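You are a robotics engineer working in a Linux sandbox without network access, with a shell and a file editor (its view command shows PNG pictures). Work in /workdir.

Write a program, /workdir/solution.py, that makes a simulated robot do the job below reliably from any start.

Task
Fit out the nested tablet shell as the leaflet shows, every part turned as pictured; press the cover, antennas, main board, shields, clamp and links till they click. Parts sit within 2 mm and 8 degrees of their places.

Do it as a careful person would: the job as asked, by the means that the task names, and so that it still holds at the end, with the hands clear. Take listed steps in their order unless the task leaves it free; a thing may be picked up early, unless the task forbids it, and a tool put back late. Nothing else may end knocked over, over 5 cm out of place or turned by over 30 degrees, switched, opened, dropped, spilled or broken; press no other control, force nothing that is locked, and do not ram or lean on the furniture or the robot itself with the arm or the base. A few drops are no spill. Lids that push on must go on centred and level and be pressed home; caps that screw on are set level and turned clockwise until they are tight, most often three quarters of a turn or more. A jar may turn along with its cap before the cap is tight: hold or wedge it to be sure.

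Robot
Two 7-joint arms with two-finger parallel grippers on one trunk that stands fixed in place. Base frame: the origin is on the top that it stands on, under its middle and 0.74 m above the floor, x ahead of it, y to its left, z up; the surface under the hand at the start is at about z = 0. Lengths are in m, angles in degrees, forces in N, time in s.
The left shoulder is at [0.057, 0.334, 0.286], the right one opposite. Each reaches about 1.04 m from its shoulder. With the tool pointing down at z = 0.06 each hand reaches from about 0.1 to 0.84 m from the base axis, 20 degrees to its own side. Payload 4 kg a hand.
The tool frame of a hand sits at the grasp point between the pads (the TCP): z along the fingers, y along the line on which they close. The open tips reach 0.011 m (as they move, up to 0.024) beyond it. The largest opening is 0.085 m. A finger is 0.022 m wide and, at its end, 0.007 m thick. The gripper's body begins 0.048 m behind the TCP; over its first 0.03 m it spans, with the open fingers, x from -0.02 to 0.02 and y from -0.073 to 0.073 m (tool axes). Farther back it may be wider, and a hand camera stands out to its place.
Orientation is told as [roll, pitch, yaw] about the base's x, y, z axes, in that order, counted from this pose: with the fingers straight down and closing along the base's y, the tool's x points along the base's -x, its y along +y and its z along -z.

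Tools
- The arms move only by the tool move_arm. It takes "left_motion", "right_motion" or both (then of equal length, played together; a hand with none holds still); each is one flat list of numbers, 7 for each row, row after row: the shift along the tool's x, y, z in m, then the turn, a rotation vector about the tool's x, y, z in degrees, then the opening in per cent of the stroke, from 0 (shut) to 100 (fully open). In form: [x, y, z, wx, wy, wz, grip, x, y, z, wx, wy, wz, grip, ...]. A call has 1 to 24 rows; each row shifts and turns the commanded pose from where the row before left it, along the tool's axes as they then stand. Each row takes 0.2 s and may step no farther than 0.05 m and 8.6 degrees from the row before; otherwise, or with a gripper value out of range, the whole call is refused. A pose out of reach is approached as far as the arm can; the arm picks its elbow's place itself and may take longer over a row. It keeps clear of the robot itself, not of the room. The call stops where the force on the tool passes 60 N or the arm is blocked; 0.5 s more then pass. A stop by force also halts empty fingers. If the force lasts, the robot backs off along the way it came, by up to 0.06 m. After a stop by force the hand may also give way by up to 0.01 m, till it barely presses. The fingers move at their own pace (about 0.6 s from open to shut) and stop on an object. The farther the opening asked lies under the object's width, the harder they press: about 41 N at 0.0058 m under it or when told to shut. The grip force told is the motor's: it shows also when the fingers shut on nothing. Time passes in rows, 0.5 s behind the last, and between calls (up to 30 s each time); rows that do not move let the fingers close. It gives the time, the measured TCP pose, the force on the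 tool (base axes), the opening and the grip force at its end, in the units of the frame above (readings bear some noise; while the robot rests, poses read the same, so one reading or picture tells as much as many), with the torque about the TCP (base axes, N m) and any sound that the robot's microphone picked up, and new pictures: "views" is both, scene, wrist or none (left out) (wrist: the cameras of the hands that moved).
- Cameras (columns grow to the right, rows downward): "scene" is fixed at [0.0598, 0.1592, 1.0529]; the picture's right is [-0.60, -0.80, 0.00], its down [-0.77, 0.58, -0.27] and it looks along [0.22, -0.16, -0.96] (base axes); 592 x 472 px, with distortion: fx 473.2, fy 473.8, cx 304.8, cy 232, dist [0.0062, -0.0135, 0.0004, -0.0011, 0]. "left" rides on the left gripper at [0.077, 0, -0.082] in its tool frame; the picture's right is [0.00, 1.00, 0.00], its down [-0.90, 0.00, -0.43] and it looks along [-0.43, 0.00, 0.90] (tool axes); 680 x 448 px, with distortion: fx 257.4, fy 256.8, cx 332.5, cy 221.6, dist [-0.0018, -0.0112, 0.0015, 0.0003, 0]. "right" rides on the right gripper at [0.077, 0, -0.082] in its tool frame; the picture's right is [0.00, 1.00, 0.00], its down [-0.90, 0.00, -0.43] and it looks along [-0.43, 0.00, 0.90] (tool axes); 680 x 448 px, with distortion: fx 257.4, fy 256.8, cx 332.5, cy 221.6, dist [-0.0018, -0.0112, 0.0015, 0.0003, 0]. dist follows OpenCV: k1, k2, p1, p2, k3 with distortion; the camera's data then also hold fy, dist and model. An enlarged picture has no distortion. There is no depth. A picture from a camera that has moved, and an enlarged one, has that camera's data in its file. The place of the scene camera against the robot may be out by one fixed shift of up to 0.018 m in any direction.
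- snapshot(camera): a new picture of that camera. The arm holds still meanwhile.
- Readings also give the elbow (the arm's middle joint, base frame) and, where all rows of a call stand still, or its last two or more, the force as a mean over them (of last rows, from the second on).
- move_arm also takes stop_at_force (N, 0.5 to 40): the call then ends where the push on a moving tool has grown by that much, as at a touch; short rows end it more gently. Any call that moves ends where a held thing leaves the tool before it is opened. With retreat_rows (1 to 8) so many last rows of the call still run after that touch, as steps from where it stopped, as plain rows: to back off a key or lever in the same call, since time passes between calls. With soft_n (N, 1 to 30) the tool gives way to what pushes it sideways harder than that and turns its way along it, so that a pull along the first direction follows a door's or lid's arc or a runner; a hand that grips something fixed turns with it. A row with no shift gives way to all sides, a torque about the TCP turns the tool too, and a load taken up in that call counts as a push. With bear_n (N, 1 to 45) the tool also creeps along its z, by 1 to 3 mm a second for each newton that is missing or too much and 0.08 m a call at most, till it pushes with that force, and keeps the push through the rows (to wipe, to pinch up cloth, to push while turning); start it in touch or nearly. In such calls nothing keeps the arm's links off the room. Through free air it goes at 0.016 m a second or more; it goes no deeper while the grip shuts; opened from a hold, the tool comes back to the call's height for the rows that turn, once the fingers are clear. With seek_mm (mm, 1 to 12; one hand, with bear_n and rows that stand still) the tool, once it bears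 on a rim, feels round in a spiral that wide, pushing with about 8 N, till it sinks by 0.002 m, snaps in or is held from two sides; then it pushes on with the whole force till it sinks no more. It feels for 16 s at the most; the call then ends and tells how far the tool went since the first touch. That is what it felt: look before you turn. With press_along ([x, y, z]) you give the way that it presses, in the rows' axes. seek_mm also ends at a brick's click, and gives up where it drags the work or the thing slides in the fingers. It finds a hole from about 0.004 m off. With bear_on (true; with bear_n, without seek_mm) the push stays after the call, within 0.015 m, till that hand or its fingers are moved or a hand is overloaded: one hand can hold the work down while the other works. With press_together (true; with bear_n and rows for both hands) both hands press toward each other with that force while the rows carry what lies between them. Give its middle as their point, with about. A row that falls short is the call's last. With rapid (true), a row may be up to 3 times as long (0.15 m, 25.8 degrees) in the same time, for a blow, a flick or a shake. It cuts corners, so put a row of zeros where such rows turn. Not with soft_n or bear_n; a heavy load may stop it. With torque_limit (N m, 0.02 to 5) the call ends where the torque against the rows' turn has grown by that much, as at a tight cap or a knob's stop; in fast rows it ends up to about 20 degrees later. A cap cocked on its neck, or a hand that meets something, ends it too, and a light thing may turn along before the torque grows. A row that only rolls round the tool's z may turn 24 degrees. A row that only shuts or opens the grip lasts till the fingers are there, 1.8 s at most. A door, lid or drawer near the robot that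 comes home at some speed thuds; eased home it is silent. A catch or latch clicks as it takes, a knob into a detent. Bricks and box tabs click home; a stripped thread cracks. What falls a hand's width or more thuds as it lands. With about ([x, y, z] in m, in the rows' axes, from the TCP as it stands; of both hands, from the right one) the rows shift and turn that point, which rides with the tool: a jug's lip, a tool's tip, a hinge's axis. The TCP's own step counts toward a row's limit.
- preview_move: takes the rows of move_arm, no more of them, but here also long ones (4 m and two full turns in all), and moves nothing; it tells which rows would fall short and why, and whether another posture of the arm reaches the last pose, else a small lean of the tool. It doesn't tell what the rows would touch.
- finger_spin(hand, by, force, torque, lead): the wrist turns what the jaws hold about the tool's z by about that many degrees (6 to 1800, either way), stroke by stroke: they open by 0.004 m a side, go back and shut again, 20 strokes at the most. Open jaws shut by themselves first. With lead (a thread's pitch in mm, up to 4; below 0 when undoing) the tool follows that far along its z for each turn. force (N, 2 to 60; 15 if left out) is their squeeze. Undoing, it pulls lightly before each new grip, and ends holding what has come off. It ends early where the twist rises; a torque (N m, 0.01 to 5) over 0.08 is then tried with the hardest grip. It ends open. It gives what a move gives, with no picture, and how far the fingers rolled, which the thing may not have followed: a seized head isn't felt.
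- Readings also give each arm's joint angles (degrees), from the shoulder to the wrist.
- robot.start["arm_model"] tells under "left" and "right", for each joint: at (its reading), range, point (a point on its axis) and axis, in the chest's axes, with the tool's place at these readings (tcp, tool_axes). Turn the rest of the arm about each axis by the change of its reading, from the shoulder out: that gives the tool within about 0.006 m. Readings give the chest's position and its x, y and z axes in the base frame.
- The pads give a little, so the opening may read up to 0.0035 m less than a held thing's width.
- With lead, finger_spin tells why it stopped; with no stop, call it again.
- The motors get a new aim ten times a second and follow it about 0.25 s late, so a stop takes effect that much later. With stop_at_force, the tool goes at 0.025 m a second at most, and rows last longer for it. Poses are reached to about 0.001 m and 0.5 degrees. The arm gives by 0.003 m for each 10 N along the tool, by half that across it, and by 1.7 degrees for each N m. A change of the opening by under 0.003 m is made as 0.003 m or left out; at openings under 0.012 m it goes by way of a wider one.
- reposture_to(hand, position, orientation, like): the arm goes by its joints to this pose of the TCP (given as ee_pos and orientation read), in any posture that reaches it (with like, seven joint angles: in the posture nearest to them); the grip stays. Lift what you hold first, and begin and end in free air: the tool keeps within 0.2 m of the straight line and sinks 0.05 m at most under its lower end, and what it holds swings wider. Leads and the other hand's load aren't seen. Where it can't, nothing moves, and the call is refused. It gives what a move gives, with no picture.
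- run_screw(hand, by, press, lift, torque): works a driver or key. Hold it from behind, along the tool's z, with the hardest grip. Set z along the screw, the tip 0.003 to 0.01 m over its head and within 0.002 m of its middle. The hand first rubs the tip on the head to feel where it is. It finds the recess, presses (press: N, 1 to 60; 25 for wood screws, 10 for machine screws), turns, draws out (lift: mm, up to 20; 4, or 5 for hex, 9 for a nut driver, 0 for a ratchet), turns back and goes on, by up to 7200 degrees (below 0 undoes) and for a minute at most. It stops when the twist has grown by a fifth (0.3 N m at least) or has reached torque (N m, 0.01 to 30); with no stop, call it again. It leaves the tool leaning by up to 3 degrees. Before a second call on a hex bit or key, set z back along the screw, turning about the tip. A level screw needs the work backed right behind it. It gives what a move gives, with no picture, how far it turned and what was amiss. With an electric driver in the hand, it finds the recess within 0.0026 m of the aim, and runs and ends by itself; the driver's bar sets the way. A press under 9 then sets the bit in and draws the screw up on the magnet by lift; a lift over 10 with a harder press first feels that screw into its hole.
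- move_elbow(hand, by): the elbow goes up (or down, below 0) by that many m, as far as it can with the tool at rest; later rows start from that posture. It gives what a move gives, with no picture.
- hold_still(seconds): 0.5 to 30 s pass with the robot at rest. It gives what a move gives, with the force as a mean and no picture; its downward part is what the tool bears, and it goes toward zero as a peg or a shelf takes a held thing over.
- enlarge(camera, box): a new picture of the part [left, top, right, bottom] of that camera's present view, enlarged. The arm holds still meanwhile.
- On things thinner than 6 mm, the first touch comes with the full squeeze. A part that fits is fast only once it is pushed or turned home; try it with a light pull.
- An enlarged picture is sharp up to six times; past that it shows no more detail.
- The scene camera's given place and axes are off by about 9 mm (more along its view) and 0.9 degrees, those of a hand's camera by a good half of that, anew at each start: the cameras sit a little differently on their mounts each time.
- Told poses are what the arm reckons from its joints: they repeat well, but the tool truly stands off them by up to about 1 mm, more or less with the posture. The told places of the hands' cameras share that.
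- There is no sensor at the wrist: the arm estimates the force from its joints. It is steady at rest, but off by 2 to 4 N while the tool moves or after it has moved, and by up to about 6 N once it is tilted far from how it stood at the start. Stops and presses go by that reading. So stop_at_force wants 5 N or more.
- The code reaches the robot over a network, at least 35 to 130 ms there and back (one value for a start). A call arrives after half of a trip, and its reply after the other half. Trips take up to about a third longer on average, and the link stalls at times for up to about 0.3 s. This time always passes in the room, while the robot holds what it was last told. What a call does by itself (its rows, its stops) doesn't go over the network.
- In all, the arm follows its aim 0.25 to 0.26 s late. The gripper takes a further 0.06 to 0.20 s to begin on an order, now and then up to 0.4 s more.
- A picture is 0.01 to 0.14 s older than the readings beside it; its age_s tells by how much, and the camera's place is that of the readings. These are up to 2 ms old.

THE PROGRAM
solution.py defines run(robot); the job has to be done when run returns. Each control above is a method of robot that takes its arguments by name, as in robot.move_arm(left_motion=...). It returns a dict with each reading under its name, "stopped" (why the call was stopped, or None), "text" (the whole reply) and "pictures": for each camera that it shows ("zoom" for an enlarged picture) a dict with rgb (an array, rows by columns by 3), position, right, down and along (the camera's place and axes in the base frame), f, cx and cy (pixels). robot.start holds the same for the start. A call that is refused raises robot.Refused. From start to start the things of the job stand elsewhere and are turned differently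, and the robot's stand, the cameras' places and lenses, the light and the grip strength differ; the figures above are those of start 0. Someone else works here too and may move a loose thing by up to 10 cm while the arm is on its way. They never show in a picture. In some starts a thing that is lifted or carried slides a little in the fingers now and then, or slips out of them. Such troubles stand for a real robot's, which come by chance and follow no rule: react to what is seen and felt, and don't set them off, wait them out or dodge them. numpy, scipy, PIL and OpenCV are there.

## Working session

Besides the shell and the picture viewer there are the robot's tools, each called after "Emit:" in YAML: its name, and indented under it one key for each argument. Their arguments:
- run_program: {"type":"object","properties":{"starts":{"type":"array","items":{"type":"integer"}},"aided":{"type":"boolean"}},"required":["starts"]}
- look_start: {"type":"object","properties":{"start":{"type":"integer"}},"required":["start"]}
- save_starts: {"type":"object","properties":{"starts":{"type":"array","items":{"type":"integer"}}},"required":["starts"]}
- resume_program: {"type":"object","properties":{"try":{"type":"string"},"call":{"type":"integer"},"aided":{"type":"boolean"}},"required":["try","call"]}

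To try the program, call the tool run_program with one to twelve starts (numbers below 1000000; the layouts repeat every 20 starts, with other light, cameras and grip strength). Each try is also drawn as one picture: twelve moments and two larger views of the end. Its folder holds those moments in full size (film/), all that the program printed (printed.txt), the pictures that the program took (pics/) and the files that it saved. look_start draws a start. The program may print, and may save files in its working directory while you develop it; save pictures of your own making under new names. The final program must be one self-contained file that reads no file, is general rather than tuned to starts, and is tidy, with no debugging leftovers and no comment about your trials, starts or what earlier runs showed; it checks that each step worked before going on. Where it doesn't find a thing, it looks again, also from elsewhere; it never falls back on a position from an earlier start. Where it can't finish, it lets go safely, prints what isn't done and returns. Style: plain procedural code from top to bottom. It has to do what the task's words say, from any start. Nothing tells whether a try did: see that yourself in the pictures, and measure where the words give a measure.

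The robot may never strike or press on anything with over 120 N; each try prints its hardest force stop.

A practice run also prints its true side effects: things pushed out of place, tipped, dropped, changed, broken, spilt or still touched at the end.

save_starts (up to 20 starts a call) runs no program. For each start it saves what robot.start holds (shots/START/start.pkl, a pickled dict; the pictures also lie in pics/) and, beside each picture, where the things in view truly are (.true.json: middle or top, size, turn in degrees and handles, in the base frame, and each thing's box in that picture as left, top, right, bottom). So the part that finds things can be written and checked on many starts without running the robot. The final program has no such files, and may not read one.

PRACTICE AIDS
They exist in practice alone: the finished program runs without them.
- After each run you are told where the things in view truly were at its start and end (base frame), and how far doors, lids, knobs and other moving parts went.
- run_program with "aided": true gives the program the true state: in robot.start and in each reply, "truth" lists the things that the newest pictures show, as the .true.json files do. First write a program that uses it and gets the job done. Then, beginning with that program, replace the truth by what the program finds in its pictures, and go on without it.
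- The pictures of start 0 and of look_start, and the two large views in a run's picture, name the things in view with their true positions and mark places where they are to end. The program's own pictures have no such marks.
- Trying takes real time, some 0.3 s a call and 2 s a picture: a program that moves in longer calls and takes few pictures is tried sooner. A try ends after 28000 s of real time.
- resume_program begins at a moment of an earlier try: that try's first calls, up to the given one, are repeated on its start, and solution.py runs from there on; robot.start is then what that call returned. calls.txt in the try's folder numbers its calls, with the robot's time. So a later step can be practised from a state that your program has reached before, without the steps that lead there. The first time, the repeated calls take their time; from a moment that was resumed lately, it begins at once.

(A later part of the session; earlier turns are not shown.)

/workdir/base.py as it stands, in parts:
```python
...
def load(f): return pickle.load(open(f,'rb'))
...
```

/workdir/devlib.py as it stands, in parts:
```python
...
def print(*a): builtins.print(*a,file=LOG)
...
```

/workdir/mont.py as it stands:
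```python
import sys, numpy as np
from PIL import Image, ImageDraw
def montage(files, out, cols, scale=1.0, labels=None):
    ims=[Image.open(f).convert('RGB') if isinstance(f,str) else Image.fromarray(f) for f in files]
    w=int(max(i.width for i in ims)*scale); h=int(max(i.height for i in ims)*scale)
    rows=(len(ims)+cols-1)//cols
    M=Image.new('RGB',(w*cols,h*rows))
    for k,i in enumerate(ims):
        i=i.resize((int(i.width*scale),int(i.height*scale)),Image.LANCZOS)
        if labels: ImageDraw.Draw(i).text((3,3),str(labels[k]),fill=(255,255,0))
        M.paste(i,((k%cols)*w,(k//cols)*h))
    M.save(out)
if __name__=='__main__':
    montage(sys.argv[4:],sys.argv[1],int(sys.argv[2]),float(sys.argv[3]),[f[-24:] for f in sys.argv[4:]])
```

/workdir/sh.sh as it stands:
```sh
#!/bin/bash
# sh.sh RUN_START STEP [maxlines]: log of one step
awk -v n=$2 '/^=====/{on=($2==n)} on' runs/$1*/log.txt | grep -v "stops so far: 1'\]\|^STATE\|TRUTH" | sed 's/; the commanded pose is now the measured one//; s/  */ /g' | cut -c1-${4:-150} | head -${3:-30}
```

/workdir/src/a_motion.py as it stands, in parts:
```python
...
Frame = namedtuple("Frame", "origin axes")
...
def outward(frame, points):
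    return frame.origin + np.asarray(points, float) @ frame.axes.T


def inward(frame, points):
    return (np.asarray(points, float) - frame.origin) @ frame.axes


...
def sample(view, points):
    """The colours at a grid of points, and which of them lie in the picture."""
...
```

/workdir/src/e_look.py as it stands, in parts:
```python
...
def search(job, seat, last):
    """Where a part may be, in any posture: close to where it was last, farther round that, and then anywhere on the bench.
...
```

View /workdir/v/k137.png

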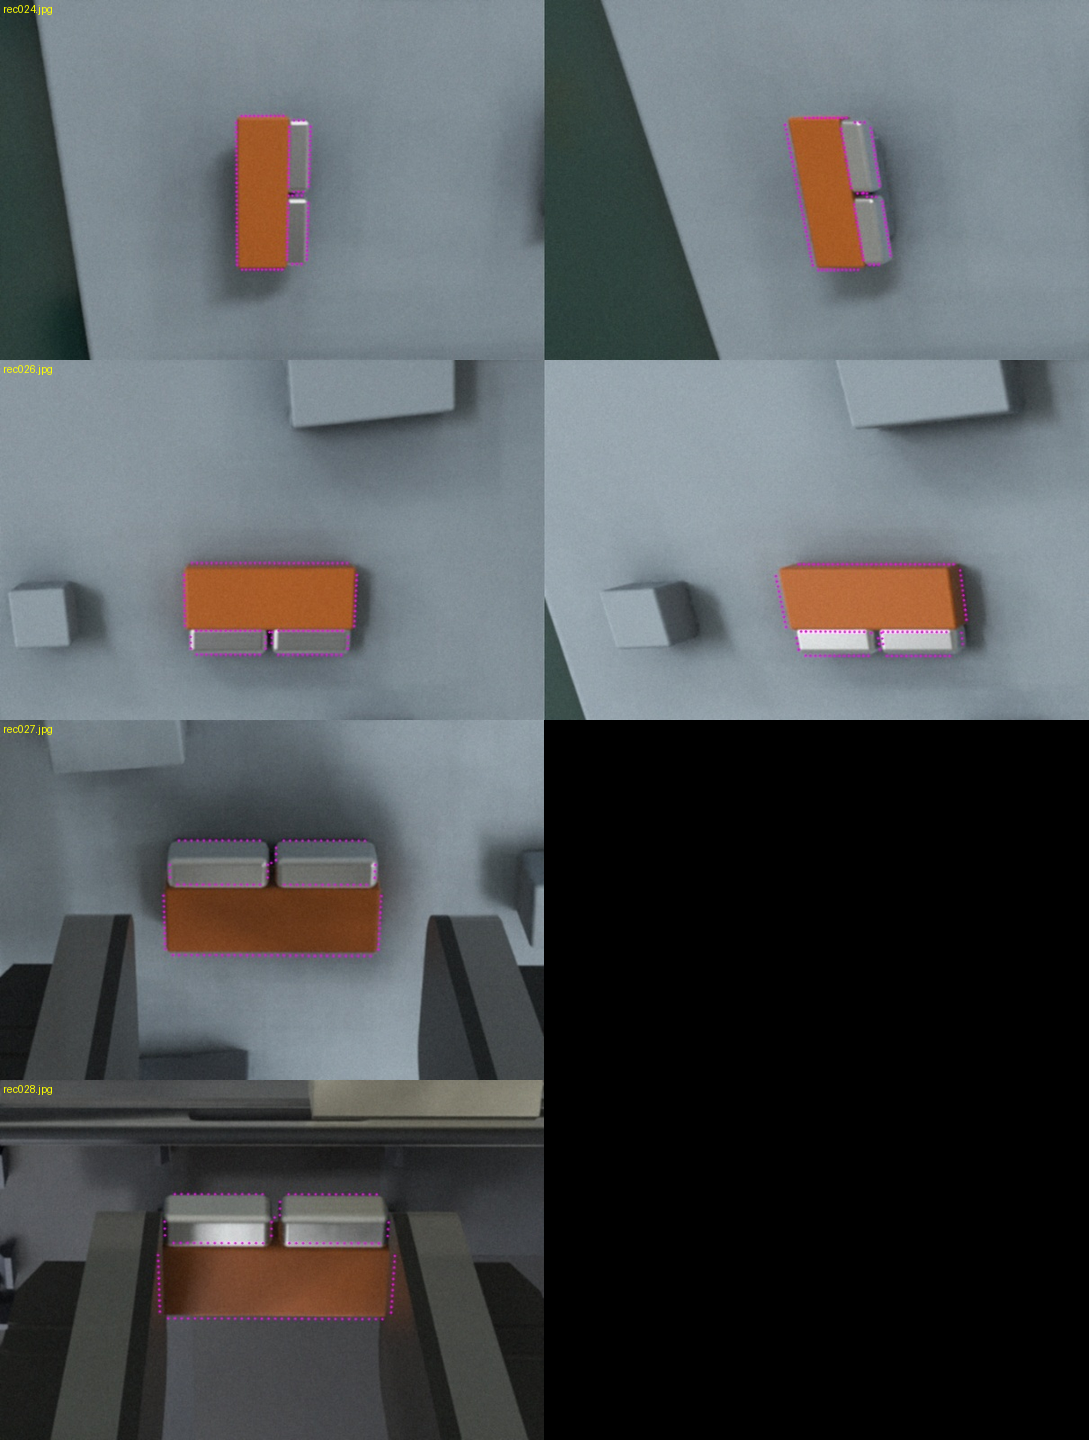

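```bash
cd /workdir && cat ds.py ld.py | head -60; cat > s37.py <<'E'
import pickle,sys,numpy as np,cv2
exec(open('ld.py').read())
ims=[]
for d,n in [('045_start137',25),('045_start137',27),('045_start137',28)]:
    r=pickle.load(open(f'runs/{d}/rec{n:03d}.pkl','rb'))
    v=r['views'][0][1]; ims.append(v['image'])
for d in ['045_start139','045_start130','045_start126']:
    import glob
    for f in sorted(glob.glob(f'runs/{d}/rec*.pkl')):
        r=pickle.load(open(f,'rb'))
        if r['kind']=='volume keys' and r['tag']=='hold': ims.append(r['views'][0][1]['image']); print(f)
ims=[cv2.resize(i,(i.shape[1]*450//i.shape[0],450)) for i in ims]
w=max(i.shape[1] for i in ims)
ims=[np.pad(i,((0,0),(0,w-i.shape[1]),(0,0))) for i in ims]
cv2.imwrite('v/k2.png',np.vstack([np.hstack(ims[i:i+2]) for i in range(0,6,2)])[...,::-1])
E
python3 s37.py
```

```text
# labelled exam records of a run
from ld import *
import re
KN={'kitted charging board':CHARGING_BOARD,'vibration motor':MOTOR,'headphone jack':JACK,'volume key block':KEYS,'rear camera':REAR_CAMERA,'front camera':FRONT_CAMERA,'battery cell':CELL,'speaker box':SPEAKER,'port cover':COVER,'ribbon clamp':CLAMP,'main board':MAIN_BOARD,'large shield':LARGE_SHIELD,'small shield':SMALL_SHIELD,'antenna':ANTENNA,'battery link':LINK}
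def exams(run):
    for f in sorted(glob.glob('runs/%s*/log.txt'%run)):
        d=f[:-7]
        for blk in open(f).read().split('===== ')[1:]:
            n=int(blk.split()[0]); blk=blk.split('RECHECK')[0]
            for m in re.finditer(r'exam#(\d+) \w sup (-?[\d.]+|-inf)',blk): yield d,n,int(m.group(1)),float(m.group(2))
def load_exam(d,n,k):
    r=pickle.load(open(d+'rec%03d.pkl'%k,'rb')); views=[unplain(v) for v in r['views']]; guess=Frame(*r['guess']); shell=Frame(*r['shell'])
    T=[(np.array(t['centre'])*1000,t) for t in r['truth']]
    T=[(np.linalg.norm((c-guess.origin)[:2]),c,t) for c,t in T]
    t=min(T,key=lambda x:x[0],default=None)
    return SimpleNamespace(views=views,guess=guess,shell=shell,F=Frame(*r['F']),true=t,kind=SEATS[n].kind,seat=SEATS[n])
@lru_cache(maxsize=4)
def state(d,n):
    job=load_job(d[5:]+'j%02d.pkl'%n); return job,bench_relief(job,SEATS[n])
import glob,pickle,sys,time
for f in sorted(glob.glob('src/*.py')): exec(open(f).read())
np.set_printoptions(precision=2,suppress=True,linewidth=200)
KINDS={s.kind.name:s.kind for s in SEATS}
def unplain(o):
    if isinstance(o,tuple) and len(o)==2 and isinstance(o[0],str) and o[0][0]=='#':
        return Frame(*o[1]) if o[0]=='#F' else Pose(*o[1]) if o[0]=='#P' else SimpleNamespace(**{k:unplain(v) for k,v in o[1].items()})
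    return o
def fits(run): return [(n,unplain(v),g,F,s) for n,v,g,F,s in pickle.load(open(glob.glob('runs/%s*/fits.pkl'%run)[0],'rb'))]
def overlay(v,kind,F,col=(255,0,255)):
    im=v.image.copy()
    p,n,d=edges_of(kind); eye=inward(F,v.camera.origin)
    p=p-np.outer(d*(np.sum((eye-p)*n,-1)>0),UP)
    for q in project(v,outward(F,p)): cv2.circle(im,(int(round(q[0]*8)),int(round(q[1]*8))),8,col,-1,cv2.LINE_AA,3)
    return im
def load_job(name):
    d=pickle.load(open('runs/'+name,'rb')); hands=[unplain(h) for h in d['hands']]
    return SimpleNamespace(hands=hands,fitted=[SEATS[n] for n in d['fitted']],failed=[],mats=[Frame(*m) for m in d.get('mats',[])],stands={SEATS[n]:Frame(*f) for n,f in d.get('stands',{}).items()})
runs/045_start139/rec029.pkl
runs/045_start130/rec026.pkl
runs/045_start126/rec029.pkl
```

View /workdir/v/k2.png

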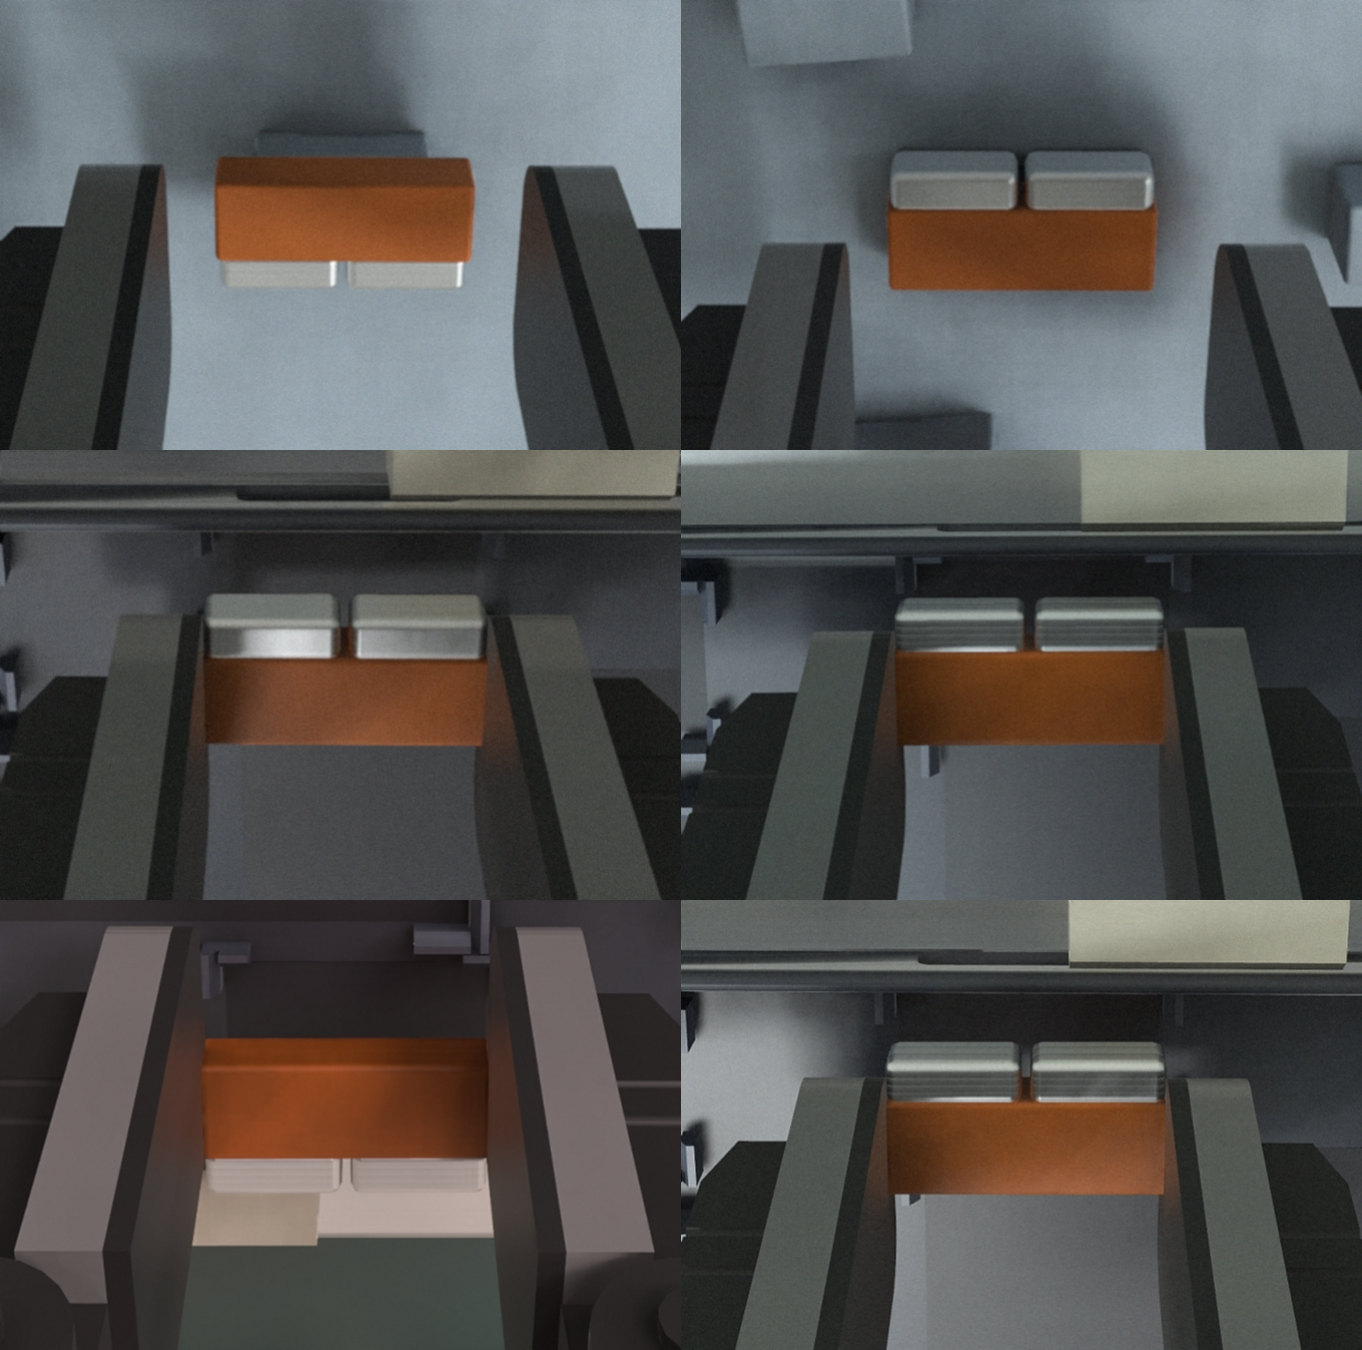

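```bash
cd /workdir && cat > s38.py <<'E'
from ld import *
rows=[]
for d in sorted(glob.glob('runs/045_start*')):
    for f in sorted(glob.glob(d+'/rec0[1-6]*.pkl')):
        r=pickle.load(open(f,'rb'))
        if r['kind']!='volume keys': continue
        F=Frame(*r['F'])
        for v in map(unplain,r['views']):
            eye=inward(F,v.camera.origin)-[0,2.6,6]; t=eye[1]/eye[2]
            if abs(t)<0.3: continue
            ys=np.arange(-10,12,0.04); xs=np.r_[np.linspace(-9,-3,13),np.linspace(3,9,13)]
            P=np.stack(np.broadcast_arrays(xs[:,None],ys[None,:],6.0),-1)
            c,ins=sample(v,outward(F,P)); c=c.mean(0)
            o=np.log(c[:,0]+10)-np.log(c[:,2]+10); th=(np.percentile(o,85)+np.percentile(o,30))/2
            k=np.where(o>th)[0]; a,b=ys[k[0]],ys[k[-1]]
            print(f[5:],r['tag'],'tan %.2f'%t,'orange %.2f..%.2f = %.2f'%(a,b,b-a), 'step %.2f'%((b-a-8.6)/t))
            rows.append((t,f,cv2.resize(np.uint8(np.clip(c/np.percentile(c,95)*220,0,255))[None],(1100,18))))
rows.sort(key=lambda r:r[0])
ims=[]
for t,f,im in rows:
    im=np.ascontiguousarray(im); cv2.putText(im,'%s %.2f'%(f[14:-4],t),(2,13),0,0.45,(255,255,0)); ims.append(im)
cv2.imwrite('v/k3.png',np.vstack(ims)[...,::-1])
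E
python3 s38.py | grep -v "tan -" | cut -c5-
```

```text
start123/rec033.pkl conf tan 0.64 orange -5.32..2.92 = 8.24 step -0.56
start123/rec034.pkl hold tan 0.71 orange -5.32..3.04 = 8.36 step -0.34
start125/rec024.pkl exam tan 0.44 orange -5.08..3.12 = 8.20 step -0.91
start125/rec028.pkl conf tan 0.62 orange -5.80..2.56 = 8.36 step -0.38
start125/rec029.pkl hold tan 0.72 orange -5.92..2.52 = 8.44 step -0.22
start126/rec028.pkl conf tan 0.45 orange -5.56..2.72 = 8.28 step -0.72
start126/rec029.pkl hold tan 0.50 orange -5.48..2.84 = 8.32 step -0.56
start128/rec024.pkl exam tan 0.42 orange -5.32..2.96 = 8.28 step -0.76
start128/rec027.pkl conf tan 0.94 orange -10.00..5.52 = 15.52 step 7.36
start128/rec028.pkl hold tan 1.07 orange -10.00..3.68 = 13.68 step 4.73
start128/rec030.pkl exam tan 0.71 orange -5.88..3.24 = 9.12 step 0.73
start128/rec031.pkl conf tan 0.46 orange -5.84..2.92 = 8.76 step 0.35
start128/rec032.pkl hold tan 0.51 orange -5.40..3.32 = 8.72 step 0.24
start134/rec025.pkl conf tan 0.66 orange -5.24..3.04 = 8.28 step -0.48
start134/rec026.pkl hold tan 0.75 orange -5.08..3.28 = 8.36 step -0.32
start137/rec024.pkl exam tan 0.40 orange -5.24..2.96 = 8.20 step -0.99
start137/rec027.pkl conf tan 0.58 orange -5.48..2.72 = 8.20 step -0.69
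start137/rec028.pkl hold tan 0.64 orange -5.64..2.72 = 8.36 step -0.37
start139/rec028.pkl conf tan 0.31 orange -5.76..2.52 = 8.28 step -1.03
start139/rec029.pkl hold tan 0.33 orange -5.44..2.76 = 8.20 step -1.20
```

View /workdir/v/k3.png

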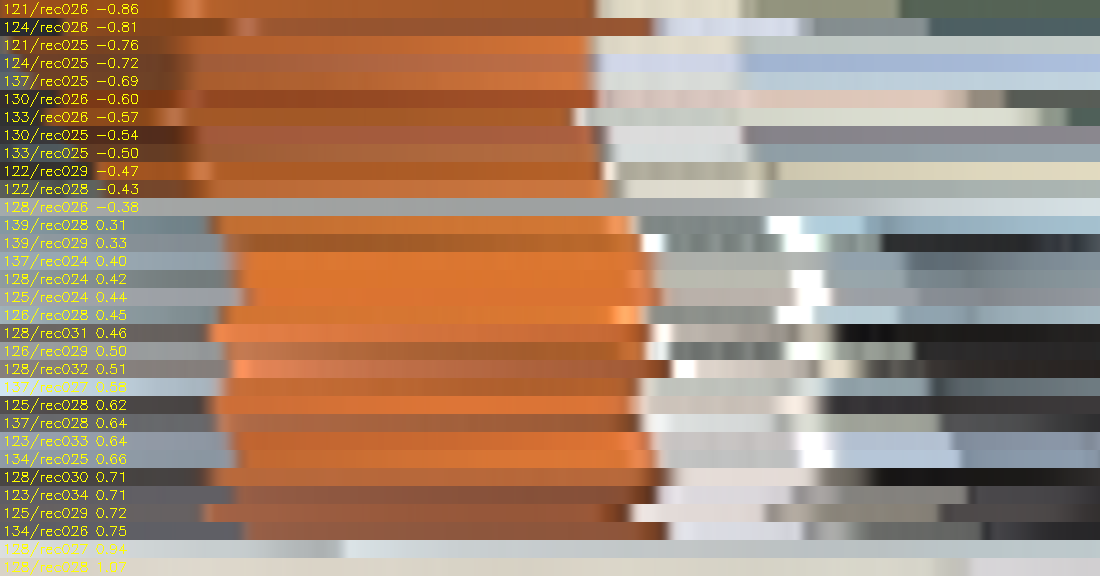

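```bash
cd /workdir && ls runs/045_start137 | grep -v "^rec\|^j[0-9]\|^over"; cat runs/045_start137/printed.txt | head; ls runs/045_start137/film runs/045_start137/pics | head -30; ./sh.sh 045_start128 6 80 | grep -v "push\|nudged" | head -40
```

```text
calls.txt
end.jpg
film
film.png
joints.txt
log.txt
pics
printed.txt
solution.py
runs/045_start137/film:
00_0s.png
01_49s.png
02_98s.png
03_195s.png
04_304s.png
05_464s.png
06_635s.png
07_827s.png
08_1019s.png
09_1254s.png
10_1545s.png
11_1842s.png

runs/045_start137/pics:
000_left.json
000_left.png
000_right.json
000_right.png
000_scene.json
000_scene.png
016_left.json
016_left.png
020_zoom.json
020_zoom.png
025_zoom.json
025_zoom.png
030_zoom.json
030_zoom.png
034_zoom.json
===== 6 volume keys
 exam#24 r sup 0.88/1 [445.8 -76.9] z 13.0 yaw 117 tilt 0.0 moved 0.7
 carry right grip 180 0 [ 0. -0. 2.] drop 0.0 d 368
 conf#25 sup 0.93 [0.67 0.15]
 open 7.0 gap 12.1 sq 19.1 F [ 0.8 -1.3 -2.7] t=552.1
 REST [19. 31. 0.] 45
 ## 447 move_arm t=555 ['stopped in row 6 (right hand): the held thing left the tool']
the right hand did not get through (stopped in row 6 (right hand): the held thing left the tool); trying again
 over#8 right at 347 -51 z 114
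 exam#26 r sup 0.99/119 SIDE [381. -96.7] z 4.1 yaw 178 tilt 4.7 moved 1.0
 carry right grip 270 -15 [0. 1.5 9.73] drop 0.0 d 371
 conf#27 sup 0.91 [-0.23 0.13]
 open 1.0 gap 5.5 sq 38.8 F [ 0.2 -0.6 -2.7] t=607.1
 REST [ 19. -31. 0.] 38
 SLID 28 -2.0 sup0 0.44 sup 0.47 gap 5.5
 shell 6 [-0.48 0.14 0. ] -0.02
 open 12.0 gap 12.1 sq 0.1 F [-0.2 -1.2 -3.4] t=625.0
 TURN
 elbow reposture_to right [5.3, 14.8, 39.0, 59.5, -9.7, 108.6, 29.7] -> [-19.8, 14.0, 0.8, 58.2, 0.0, 107.9, 20.7] t=634 
 hover left lean 0
 exam#29 l sup 0.94/191 SIDE [ 17.3 -31.3] z 13.0 yaw -141 tilt 0.0 moved 1.7
 TURN
 hover left lean 0
 exam#30 l sup 0.88/2 [ 9.2 -37.4] z 13.3 yaw -51 tilt 7.0 moved 10.2
 carry left grip 270 10 [0. 4.3 3.66] drop 4.0 d 508
 conf#31 sup 0.98 [0.07 0.01]
 open 19.0 gap 24.2 sq 20.1 F [-1.9 -1.4 0.9] t=697.7
 hold 32 0.5 sup0 0.56 sup 0.69 gap 24.2
 shell 6 [0.15 0.29 0.05] 0.01
 open 30.0 gap 30.0 sq 0.1 F [0.4 0.4 1.3] t=710.1
 exam#33 l sup 0.94/1 [-16.3 63.6] z 13.0 yaw 0 tilt 0.0 moved 0.6
 shell 7 [0.08 0.9 0.12] 0.00
 INSEAT [-0.37 -0.34 -0.56] 0.3 tilt 0.0
 hover left lean 0
 HOME
 RECHECK 2
 exam#34 l sup 0.93/1 [90.2 52.5] z 13.0 yaw 0 tilt 0.0 moved 0.5
 shell 6 [-0.14 -0.18 -0.04] 0.00
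 INSEAT [ 0.37 -0.32 -0.48] 0.0 tilt 0.0
 hover left lean 0
```

```bash
cd /workdir && python3 mont.py v/k4.png 2 1.0 runs/045_start128/rec031.jpg runs/045_start128/rec032.jpg runs/045_start126/rec028.jpg runs/045_start126/rec029.jpg runs/045_start137/end.jpg runs/045_start139/end.jpg
```

```text
(no output)
```

View /workdir/v/k4.png

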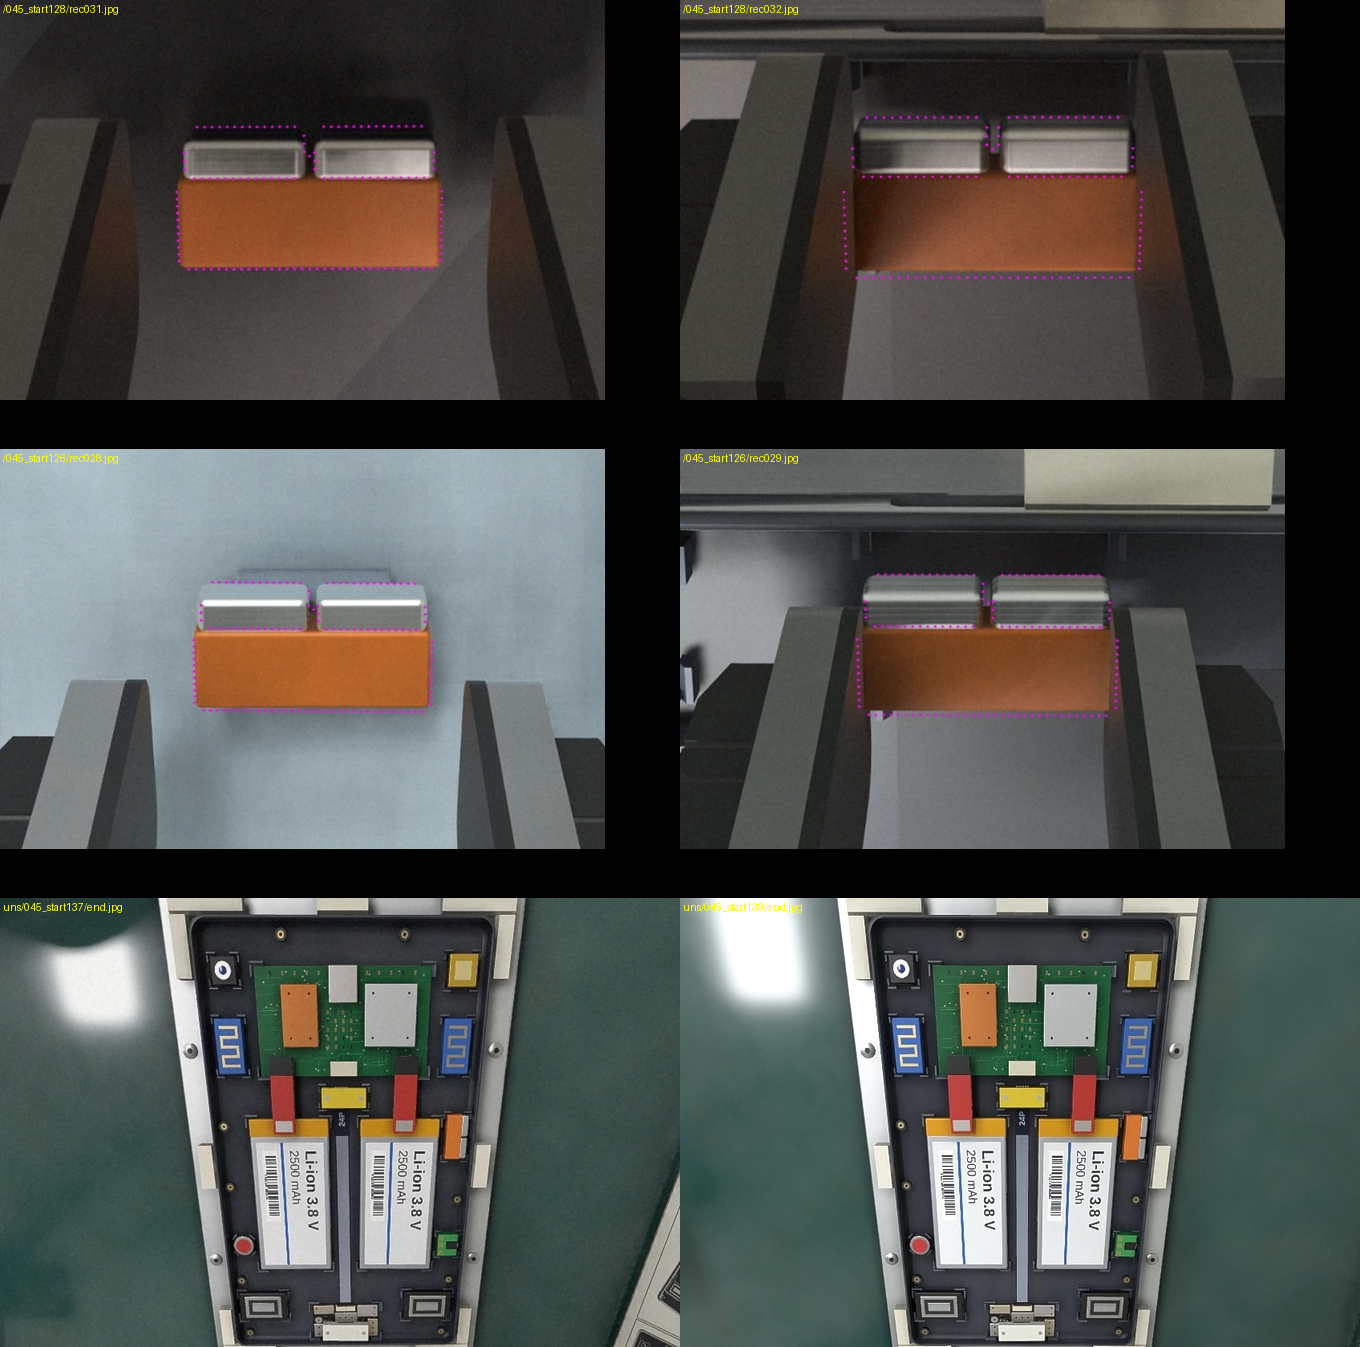

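```bash
cd /workdir; ./sh.sh 045_start128 15 200 | grep -v "nudged" | head -90
```

```text
===== 15 battery cell
 exam#70 r sup 0.86/1 [392.6 -31.8] z 13.0 yaw 29 tilt 0.0 moved 0.2
 carry right grip 180 0 [0. 0. 0.3] drop 0.0 d 342
 conf#71 sup 0.86 [-0.44 -0.17]
 push [ 0. -0.4 -0.41] F [ 1.2 0. -3.4]
 open 39.0 gap 44.1 sq 19.5 F [-0.1 -2.3 -2.3] t=1245.8
 ## 1098 move_arm t=1249 ['stopped in row 6 (right hand): the held thing left the tool']
the right hand did not get through (stopped in row 6 (right hand): the held thing left the tool); trying again
 over#9 right at 308 -17 z 114
 exam#72 r sup 0.85/7 [332. -22.6] z 12.0 yaw 25 tilt 19.3 moved 0.6
 DRAG [-24. 9.] 0
 hover right lean 0
 push [ 0.48 -0.1 0.44] F [ 0.4 -1.5 0.4]
 push [ 0.48 -0.1 1.14] F [ 0.6 -1.4 1.2]
 push [ 0.48 -0.1 2.14] F [ 0.3 -1. 4.5]
 push [ 0.13 -1.81 1.54] F [ 0.1 -5.8 2.1]
 exam#73 r sup 0.28/59 NONE [324.5 -8.4] z 12.5 yaw 25 tilt 2.2 moved 17.7
the battery cell is not there; looking elsewhere
 over#10 right at 308 -14 z 114
 exam#74 r sup 0.85/8 [330.7 -22.5] z 10.8 yaw 25 tilt 17.6 moved 0.5
 DRAG [-11. 8.] 0
 hover right lean 0
 push [-0.19 -0.62 1.36] F [ 1.9 -1.1 -0.5]
 push [-0.19 -0.62 2.36] F [ 1.8 -0.4 3.3]
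 push [0. 0.17 1.06] F [ 1.6 -2.4 -1.6]
 exam#75 r sup 0.92/7 [330.4 -22.3] z 10.4 yaw 25 tilt 16.1 moved 13.6
 DRAG [-67. -12.] 0
 hover right lean 0
 push [-0.05 0.01 1.6 ] F [-1. -1.7 2.1]
 push [-0.53 0.58 0.4 ] F [ 1.9 -1. -2. ]
 exam#76 r sup 0.06/59 NONE [278. -21.3] z 52.7 yaw -104 tilt 39.8 moved 19.4
the battery cell is not there; looking elsewhere
 over#11 right at 263 -34 z 114
 elbow reposture_to right [-56.3, 23.3, -65.1, 57.3, 22.3, 110.8, 1.3] -> [-20.9, 14.1, -0.4, 58.2, 0.2, 108.0, 20.7] t=1459 
 exam#77 r sup 0.88/8 [306.8 -33.3] z 10.9 yaw 23 tilt 16.4 moved 1.4
 DRAG [-16. 12.] 0
 hover right lean 0
 push [-0.34 -0.46 1.99] F [ 1.1 -0.5 3.3]
 push [-0.46 -1.12 0.19] F [-1.1 -2.9 -3.6]
 exam#78 r sup 0.85/63 [305.8 -32.9] z 11.1 yaw 23 tilt 16.5 moved 18.9
 carry right grip 180 0 [12.5 -0. 3.5] drop 2.8 d 326
 conf#79 sup 0.85 [ 0.18 -0.42]
 push [0.26 0.11 0.09] F [ 1.1 -0.2 -4.9]
 open 39.0 gap 39.4 sq 0.4 F [ 1.6 -0.2 -3.6] t=1525.6
the fingers did not close on the battery cell; trying again
 over#12 right at 315 -21 z 114
 exam#80 r sup 0.60/59 NONE [305. -34.2] z 8.8 yaw 23 tilt 4.4 moved 0.9
the battery cell is not there; looking elsewhere
 exam#81 r sup 0.12/59 NONE [234.2 -63. ] z 11.3 yaw -161 tilt 39.2 moved 12.9
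the battery cell is not there; looking elsewhere
 over#13 right at 245 -91 z 133
 over#14 right at 385 -91 z 133
 over#15 right at 385 49 z 133
 over#16 right at 245 49 z 133
 over#17 right at -400 -110 z 190
 over#18 right at -400 80 z 190
 over#19 right at -200 -110 z 190
 over#20 right at -200 80 z 190
 elbow reposture_to right [-41.4, 16.3, -32.6, 57.8, 9.1, 108.0, 12.5] -> [-21.4, 13.8, -1.4, 58.4, 0.3, 107.8, 20.0] t=1644 
 over#21 left at 0 -110 z 190
 over#22 left at 0 80 z 190
 over#23 left at 200 -110 z 190
 over#24 right at 200 80 z 190
 over#25 right at 400 -110 z 190
 over#26 right at 400 80 z 190
 exam#82 r sup 0.47/59 NONE [273.5 -83.4] z 14.3 yaw 19 tilt 3.2 moved 3.7
the battery cell is not there; looking elsewhere
 over#27 right at -340 -170 z 190
 over#28 right at -340 20 z 190
 over#29 left at -140 -170 z 190
 over#30 left at -140 20 z 190
 over#31 left at 60 -170 z 190
 over#32 left at 60 20 z 190
 over#33 right at 260 -170 z 230
 over#34 right at 260 20 z 190
 elbow reposture_to right [0.9, 14.6, 32.6, 59.3, -8.1, 108.1, 28.1] -> [-19.8, 13.8, 1.0, 58.5, -0.1, 107.6, 20.5] t=1790 
 over#35 right at 460 -170 z 190
 over#36 right at 460 20 z 190
 over#37 right at -460 -50 z 190
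 over#38 right at -460 140 z 190
 over#39 right at -260 -50 z 190
 over#40 right at -260 140 z 190
 over#41 left at -60 -50 z 190
 over#42 left at -60 140 z 190
 over#43 left at 140 -50 z 190
 over#44 right at 140 140 z 190
 over#45 right at 340 -50 z 190
 over#46 right at 340 140 z 190
Stopped: the battery cell could not be fitted. Not done: battery cell, battery cell, battery link, battery link
END real 2900s
```

```bash
cd /workdir && grep -n -B12 -A8 "## 1530" runs/045_start137/log.txt | cut -c1-260; awk '$1>=1520 && $1<=1534' runs/045_start137/joints.txt
```

```text
588-  INSEAT [-0.06  0.33 -0.56] 0.0 tilt 0.0
589-   nudged 1 [ 0.51 -0.03  0.3 ] F [-1.8 -0.7 -0.5]
590-   hover left lean 0
591-   push [ 0.11 -0.03  1.7 ] F [-2.   0.7  4.9]
592-  HOME
593-  RECHECK 7
594-   exam#97 l sup 0.98/1  [-95.7 -59.2] z 13.0 yaw 2 tilt 0.0 moved 0.4
595-   shell 5 [ 0.25 -0.42 -0.12] 0.03
596-  INSEAT [ 0.02  0.22 -0.42] 1.8 tilt 0.0
597-   elbow reposture_to left [-37.3, 15.5, -25.2, 57.6, 6.7, 107.9, 14.7] -> [-20.4, 14.2, 0.5, 57.8, -0.1, 108.1, 20.8] t=1794 
598-   nudged 3 [ 0.23  0.05 -0.1 ] F [2.4 1.5 0.2]
599-   hover right lean 0
600:   ## 1530 move_arm t=1806 ['stopped in row 5 (right hand): the force on the tool passed its limit at 60 N (the readings are from after the stop); the commanded pose is now the measured one']
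601-   push [0.13 0.35 3.2 ] F [2.7 0.9 0.4]
602-  HOME
603-  RECHECK 8
604-   exam#98 r sup 0.94/1  [-95.7  58.6] z 13.0 yaw 0 tilt 0.0 moved 0.5
605-   shell 7 [ 0.53 -0.36 -0.  ] 0.05
606-  INSEAT [-0.17  0.05 -0.5 ] 0.4 tilt 0.0
607-   nudged 1 [0.53 0.53 0.1 ] F [3.3 1.2 0.2]
608-   hover right lean 0
1521 left 0.3467 0.2245 0.1101 0.2 -0.1 44.9 -16.4 27.0 -48.1 127.2 32.9 38.9 79.9 0.237 0.39 0.6629
1522 left 0.4352 0.4716 0.481 0.1 0.3 -179.8 -37.3 15.5 -25.2 57.6 6.7 107.9 14.7 0.1441 0.4009 0.6923
1525 right 0.2605 0.2275 0.067 -0.1 0.1 -90.4 57.5 54.5 -25.9 71.1 24.2 59.6 3.6 0.248 -0.0461 0.533
1526 right 0.2601 0.2269 0.0573 -0.1 0.1 -90.4 57.6 55.2 -25.6 71.6 24.5 58.5 3.4 0.2491 -0.0428 0.5281
1527 right 0.26 0.2276 0.0478 -0.1 0.1 -89.9 57.7 56.0 -25.4 71.8 24.8 57.5 3.6 0.251 -0.0399 0.523
1528 right 0.2602 0.2275 0.0479 -0.1 0.1 -89.9 57.7 56.0 -25.4 71.8 24.8 57.5 3.6 0.2509 -0.0398 0.5242
1529 right 0.2616 0.2266 0.0474 -0.1 0.1 -90.4 57.5 55.9 -25.3 72.0 24.8 57.3 3.3 0.2509 -0.0398 0.5242
1530 right 0.2615 0.2269 0.0442 -0.1 0.1 -90.3 57.6 56.2 -25.2 71.9 24.8 57.0 3.3 0.2511 -0.039 0.522
1531 right 0.2615 0.2271 0.0445 -0.1 0.1 -90.3 57.6 56.2 -25.2 71.9 24.8 57.1 3.3 0.2511 -0.039 0.522
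1532 right 0.2615 0.2269 0.066 -0.1 0.2 -90.3 57.4 54.5 -25.7 71.2 24.1 59.4 3.8 0.2489 -0.046 0.5329
1534 right 0.3786 0.1667 0.0724 -0.1 0.2 -90.2 44.2 53.8 -26.4 71.5 24.2 59.9 16.6 0.306 -0.0991 0.536
```

```bash
cd /workdir && python3 mont.py v/c128.png 1 0.85 runs/045_start128/rec072.jpg runs/045_start128/rec074.jpg runs/045_start128/rec077.jpg runs/045_start128/rec080.jpg; sed -n 1526,1533p runs/045_start137/calls.txt | cut -c1-420
```

```text
1526 1800.4 s move_arm
1527 1802.4 s move_arm
1528 1803.3 s move_arm
1529 1804.1 s move_arm
1530 1805.9 s move_arm
1531 1806.8 s move_arm
1532 1808.4 s move_arm
1533 1809.3 s preview_move
```

View /workdir/v/c128.png

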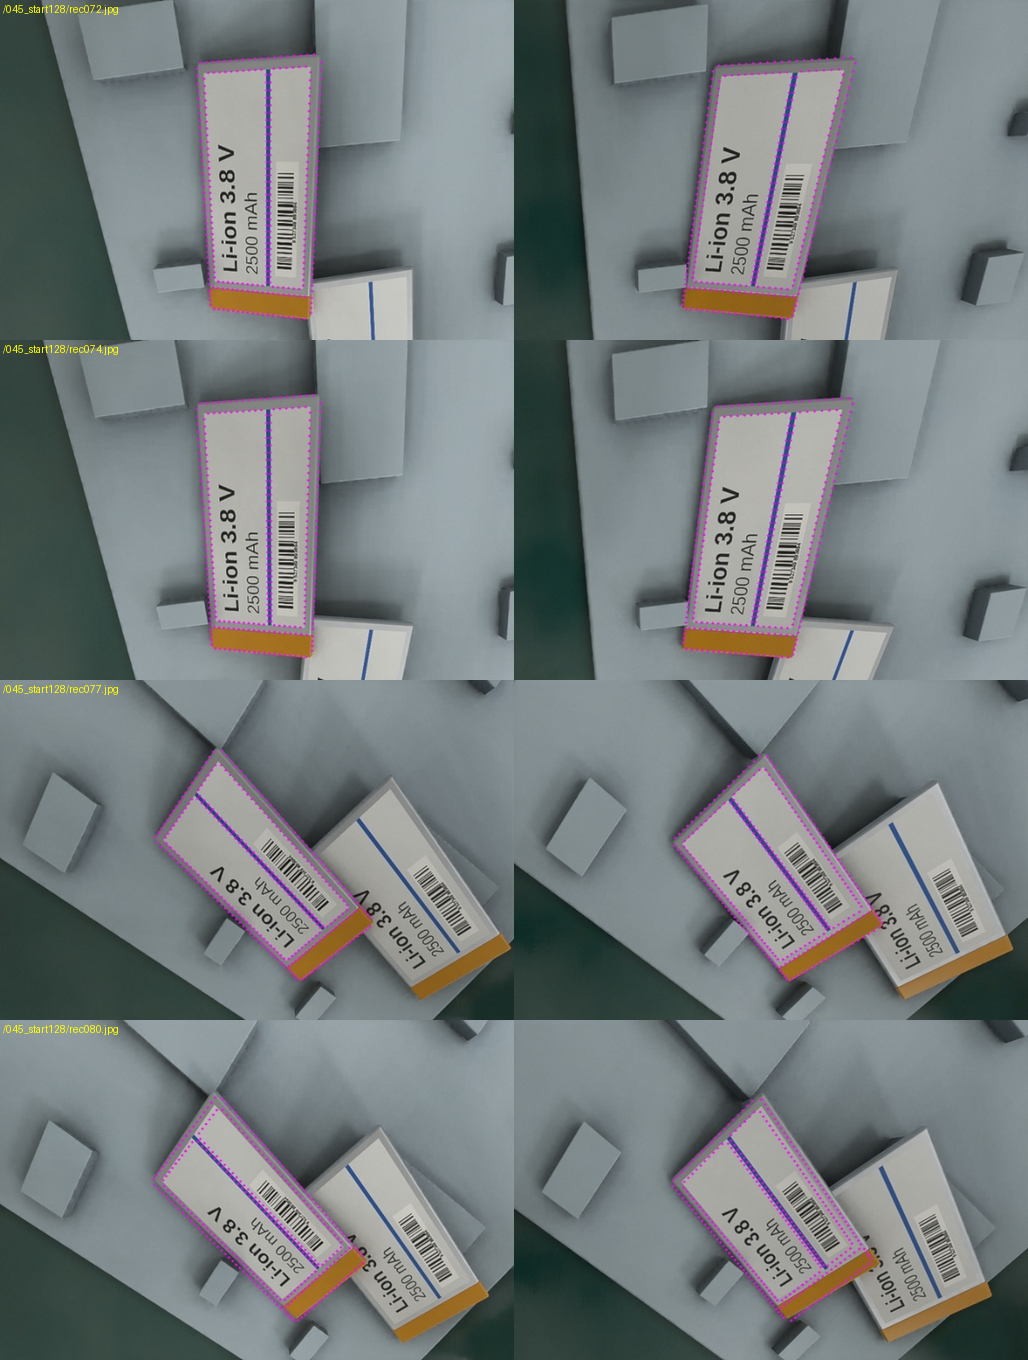

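```bash
cd /workdir && cat > s39.py <<'E'
import glob,re,sys
for f in sorted(glob.glob('runs/0[2-9]*/log.txt')):
    if len(sys.argv)>1 and f[5:8] not in sys.argv[1:]: continue
    t=open(f).read()
    for blk in t.split('===== ')[1:]:
        L=blk.split('\n'); 
        for i,l in enumerate(L):
            if '##' in l and 'held thing left' in l:
                nxt=[x for x in L[i:] if 'exam#' in x and 'NONE' not in x][:1]
                g=[x for x in L[:i] if 'carry ' in x][-1:]
                print(f[5:-8],L[0][:16],re.search(r'row \d+',l).group(0),'|',re.sub(r' +',' ',nxt[0])[:75] if nxt else None,'| ok' if 'HOME' in blk.split('RECHECK')[0] else '| FAIL')
E
python3 s39.py
```

```text
024_start2 12 large shield row 17 | None | FAIL
024_start4 0 charging board row 1 | None | FAIL
024_start8 0 charging board row 8 | None | FAIL
031_start44 18 battery link row 1 |  exam#74 l sup 0.82/38 [-378.6 59.4] z 8.6 yaw -24 tilt 40.7 moved 3.8 | ok
031_start45 16 battery cell row 4 |  exam#77 l sup 0.90/1 [254.6 -20.4] z 13.1 yaw -12 tilt 0.7 moved 0.8 | tru | ok
031_start50 13 small shield row 1 |  exam#57 l sup 0.66/30 [-376.2 47.1] z 3.4 yaw -172 tilt 3.1 moved 2.8 | tr | FAIL
031_start50 13 small shield row 1 |  exam#70 l sup 0.82/1 [-20. 64.2] z 6.9 yaw 180 tilt 1.6 moved 6.3 | true [ | FAIL
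033_start82 2 speaker row 4 |  exam#10 l sup 1.00/1 [261.2 -88.2] z 12.4 yaw -177 tilt 0.8 moved 0.2 | tr | ok
033_start82 10 antenna row 9 |  exam#47 l sup 1.00/1 [-228.4 -20.3] z 0.4 yaw -114 tilt 0.9 moved 0.2 | tr | ok
033_start84 6 volume keys row 1 |  exam#27 l sup 0.94/1 [-16.9 62.2] z 20.8 yaw -1 tilt 8.3 moved 0.9 | true  | ok
033_start84 17 battery link row 16 |  exam#73 l sup 1.00/2 [-41.2 32.5] z 16.9 yaw -2 tilt 1.3 moved 5.5 | ok
033_start92 11 main board row 10 |  exam#49 r sup 0.93/1 [-78.8 2.6] z 16.6 yaw 0 tilt 3.0 moved 0.3 | true [0 | ok
033_start92 11 main board row 3 |  exam#59 l sup 0.94/1 [-74.4 -1.8] z 16.5 yaw -0 tilt 0.8 moved 0.2 | true  | ok
034_start101 5 headphone jack row 3 |  exam#38 l sup 0.54/59 [110.7 66.9] z 32.1 yaw 90 tilt 39.9 moved 8.4 | tru | FAIL
034_start101 10 antenna row 24 |  exam#75 r sup 1.00/1 [-67.6 -48. ] z 24.5 yaw 162 tilt 2.3 moved 1.0 | tru | FAIL
034_start101 13 small shield row 3 |  exam#116 l sup 0.53/30 [-109.1 -21.3] z 22.3 yaw -164 tilt 31.1 moved 3.5  | FAIL
034_start101 18 battery link row 3 |  exam#206 r sup 0.97/1 [-89. 45.9] z 19.1 yaw 90 tilt 0.7 moved 0.7 | true  | ok
034_start103 10 antenna row 3 |  exam#65 l sup 1.00/1 [-262.4 -121.5] z 13.4 yaw 159 tilt 1.7 moved 0.2 | t | ok
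034_start104 10 antenna row 3 |  exam#79 r sup 1.00/2 [-61. -58.8] z 23.8 yaw -180 tilt 2.3 moved 1.6 | tru | ok
034_start104 13 small shield row 2 | None | ok
034_start104 18 battery link row 1 |  exam#187 l sup 0.76/1 [110.4 53.2] z 6.5 yaw -93 tilt 5.9 moved 1.7 | true | ok
034_start117 6 volume keys row 1 |  exam#51 l sup 0.94/1 [404.9 -86.7] z 12.0 yaw 64 tilt 8.8 moved 0.6 | true | ok
034_start119 10 antenna row 8 |  exam#60 r sup 1.00/1 [-61.4 33.4] z 23.9 yaw -139 tilt 2.0 moved 2.0 | tru | ok
034_start119 10 antenna row 1 |  exam#63 r sup 0.96/1 [-61.8 -57.9] z 26.2 yaw 178 tilt 11.7 moved 2.3 | tr | ok
045_start123 18 battery link row 4 |  exam#85 l sup 1.00/1 [-330. -47.] z 12.0 yaw -13 tilt 0.0 moved 0.2 | ok
045_start128 6 volume keys row 6 |  exam#26 r sup 0.99/119 SIDE [381. -96.7] z 4.1 yaw 178 tilt 4.7 moved 1.0 | ok
045_start128 15 battery cell row 6 |  exam#72 r sup 0.85/7 [332. -22.6] z 12.0 yaw 25 tilt 19.3 moved 0.6 | FAIL
045_start134 15 battery cell row 7 |  exam#62 r sup 0.92/1 [302. 46.1] z 16.8 yaw -3 tilt 4.5 moved 1.3 | ok
045_start137 6 volume keys row 12 |  exam#26 l sup 0.94/9 [267.7 -48.9] z 5.0 yaw -115 tilt 0.0 moved 8.6 | ok
045_start137 16 battery cell row 22 |  exam#72 l sup 0.84/64 [ 40.7 -28. ] z 17.5 yaw -2 tilt 3.3 moved 0.7 | ok
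045_start137 18 battery link row 4 |  exam#91 l sup 0.97/1 [-37.4 -33.1] z 16.5 yaw -0 tilt 0.0 moved 0.6 | ok
```

```bash
cd /workdir && cat s17.py | head -20; python3 s17.py 034 2>&1 | grep -i "cell\|main\|charg" | head -30
```

```text
from ld import *
import re
KN={'kitted charging board':CHARGING_BOARD,'vibration motor':MOTOR,'headphone jack':JACK,'volume key block':KEYS,'rear camera':REAR_CAMERA,'front camera':FRONT_CAMERA,'battery cell':CELL,'speaker box':SPEAKER,'port cover':COVER,'ribbon clamp':CLAMP,'main board':MAIN_BOARD,'large shield':LARGE_SHIELD,'small shield':SMALL_SHIELD,'antenna':ANTENNA,'battery link':LINK}
rows=[]
for f in sorted(glob.glob('runs/%s*/log.txt'%sys.argv[1])):
    d=f[:-7]; txt=open(f).read()
    for blk in txt.split('===== ')[1:]:
        n=int(blk.split()[0]); blk=blk.split('RECHECK')[0]
        m=re.search(r'(DEV DROP|held thing left the tool\); trying).*?over#(\d+) \w+ at (-?\d+) (-?\d+)',blk,re.S)
        if not m: continue
        o=pickle.load(open(d+'over%02d.pkl'%int(m.group(2)),'rb')); h=unplain(o['pics'][0][0]); at=np.array([int(m.group(3)),int(m.group(4))])
        T=[(inward(h.shell,np.array(t['centre'])*1000),t) for t in o['truth'] if KN.get(t['name']) is SEATS[n].kind]
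        ok='GAVE UP' not in blk
        if not T: rows.append((n,d[-4:-1],'?',ok,m.group(2))); continue
        p,t=min(T,key=lambda x:np.linalg.norm(x[0][:2]-at))
        rows.append((n,d[-4:-1],'(%4.0f,%4.0f) d%3.0f foot %2.0f tilt %3d'%(*p[:2],np.linalg.norm(p[:2]-at),t['foot_top_z'][0]*1000,t['tilt']),ok,m.group(2)))
for r in sorted(rows):
    if not r[3] or 'tilt   0' not in r[2]: print('%2d %-8s'%(r[0],SEATS[r[0]].kind.name[:8]),r[1],r[2],'ok' if r[3] else 'FAIL','o'+r[4])
print(len(rows),sum(r[3] for r in rows))
11 main boa 108 (-180,  33) d 41 foot  5 tilt   0 FAIL o46
11 main boa 112 (-165,  21) d 43 foot  0 tilt   5 FAIL o76
11 main boa 117 (-189,  62) d 29 foot  1 tilt  14 ok o99
```

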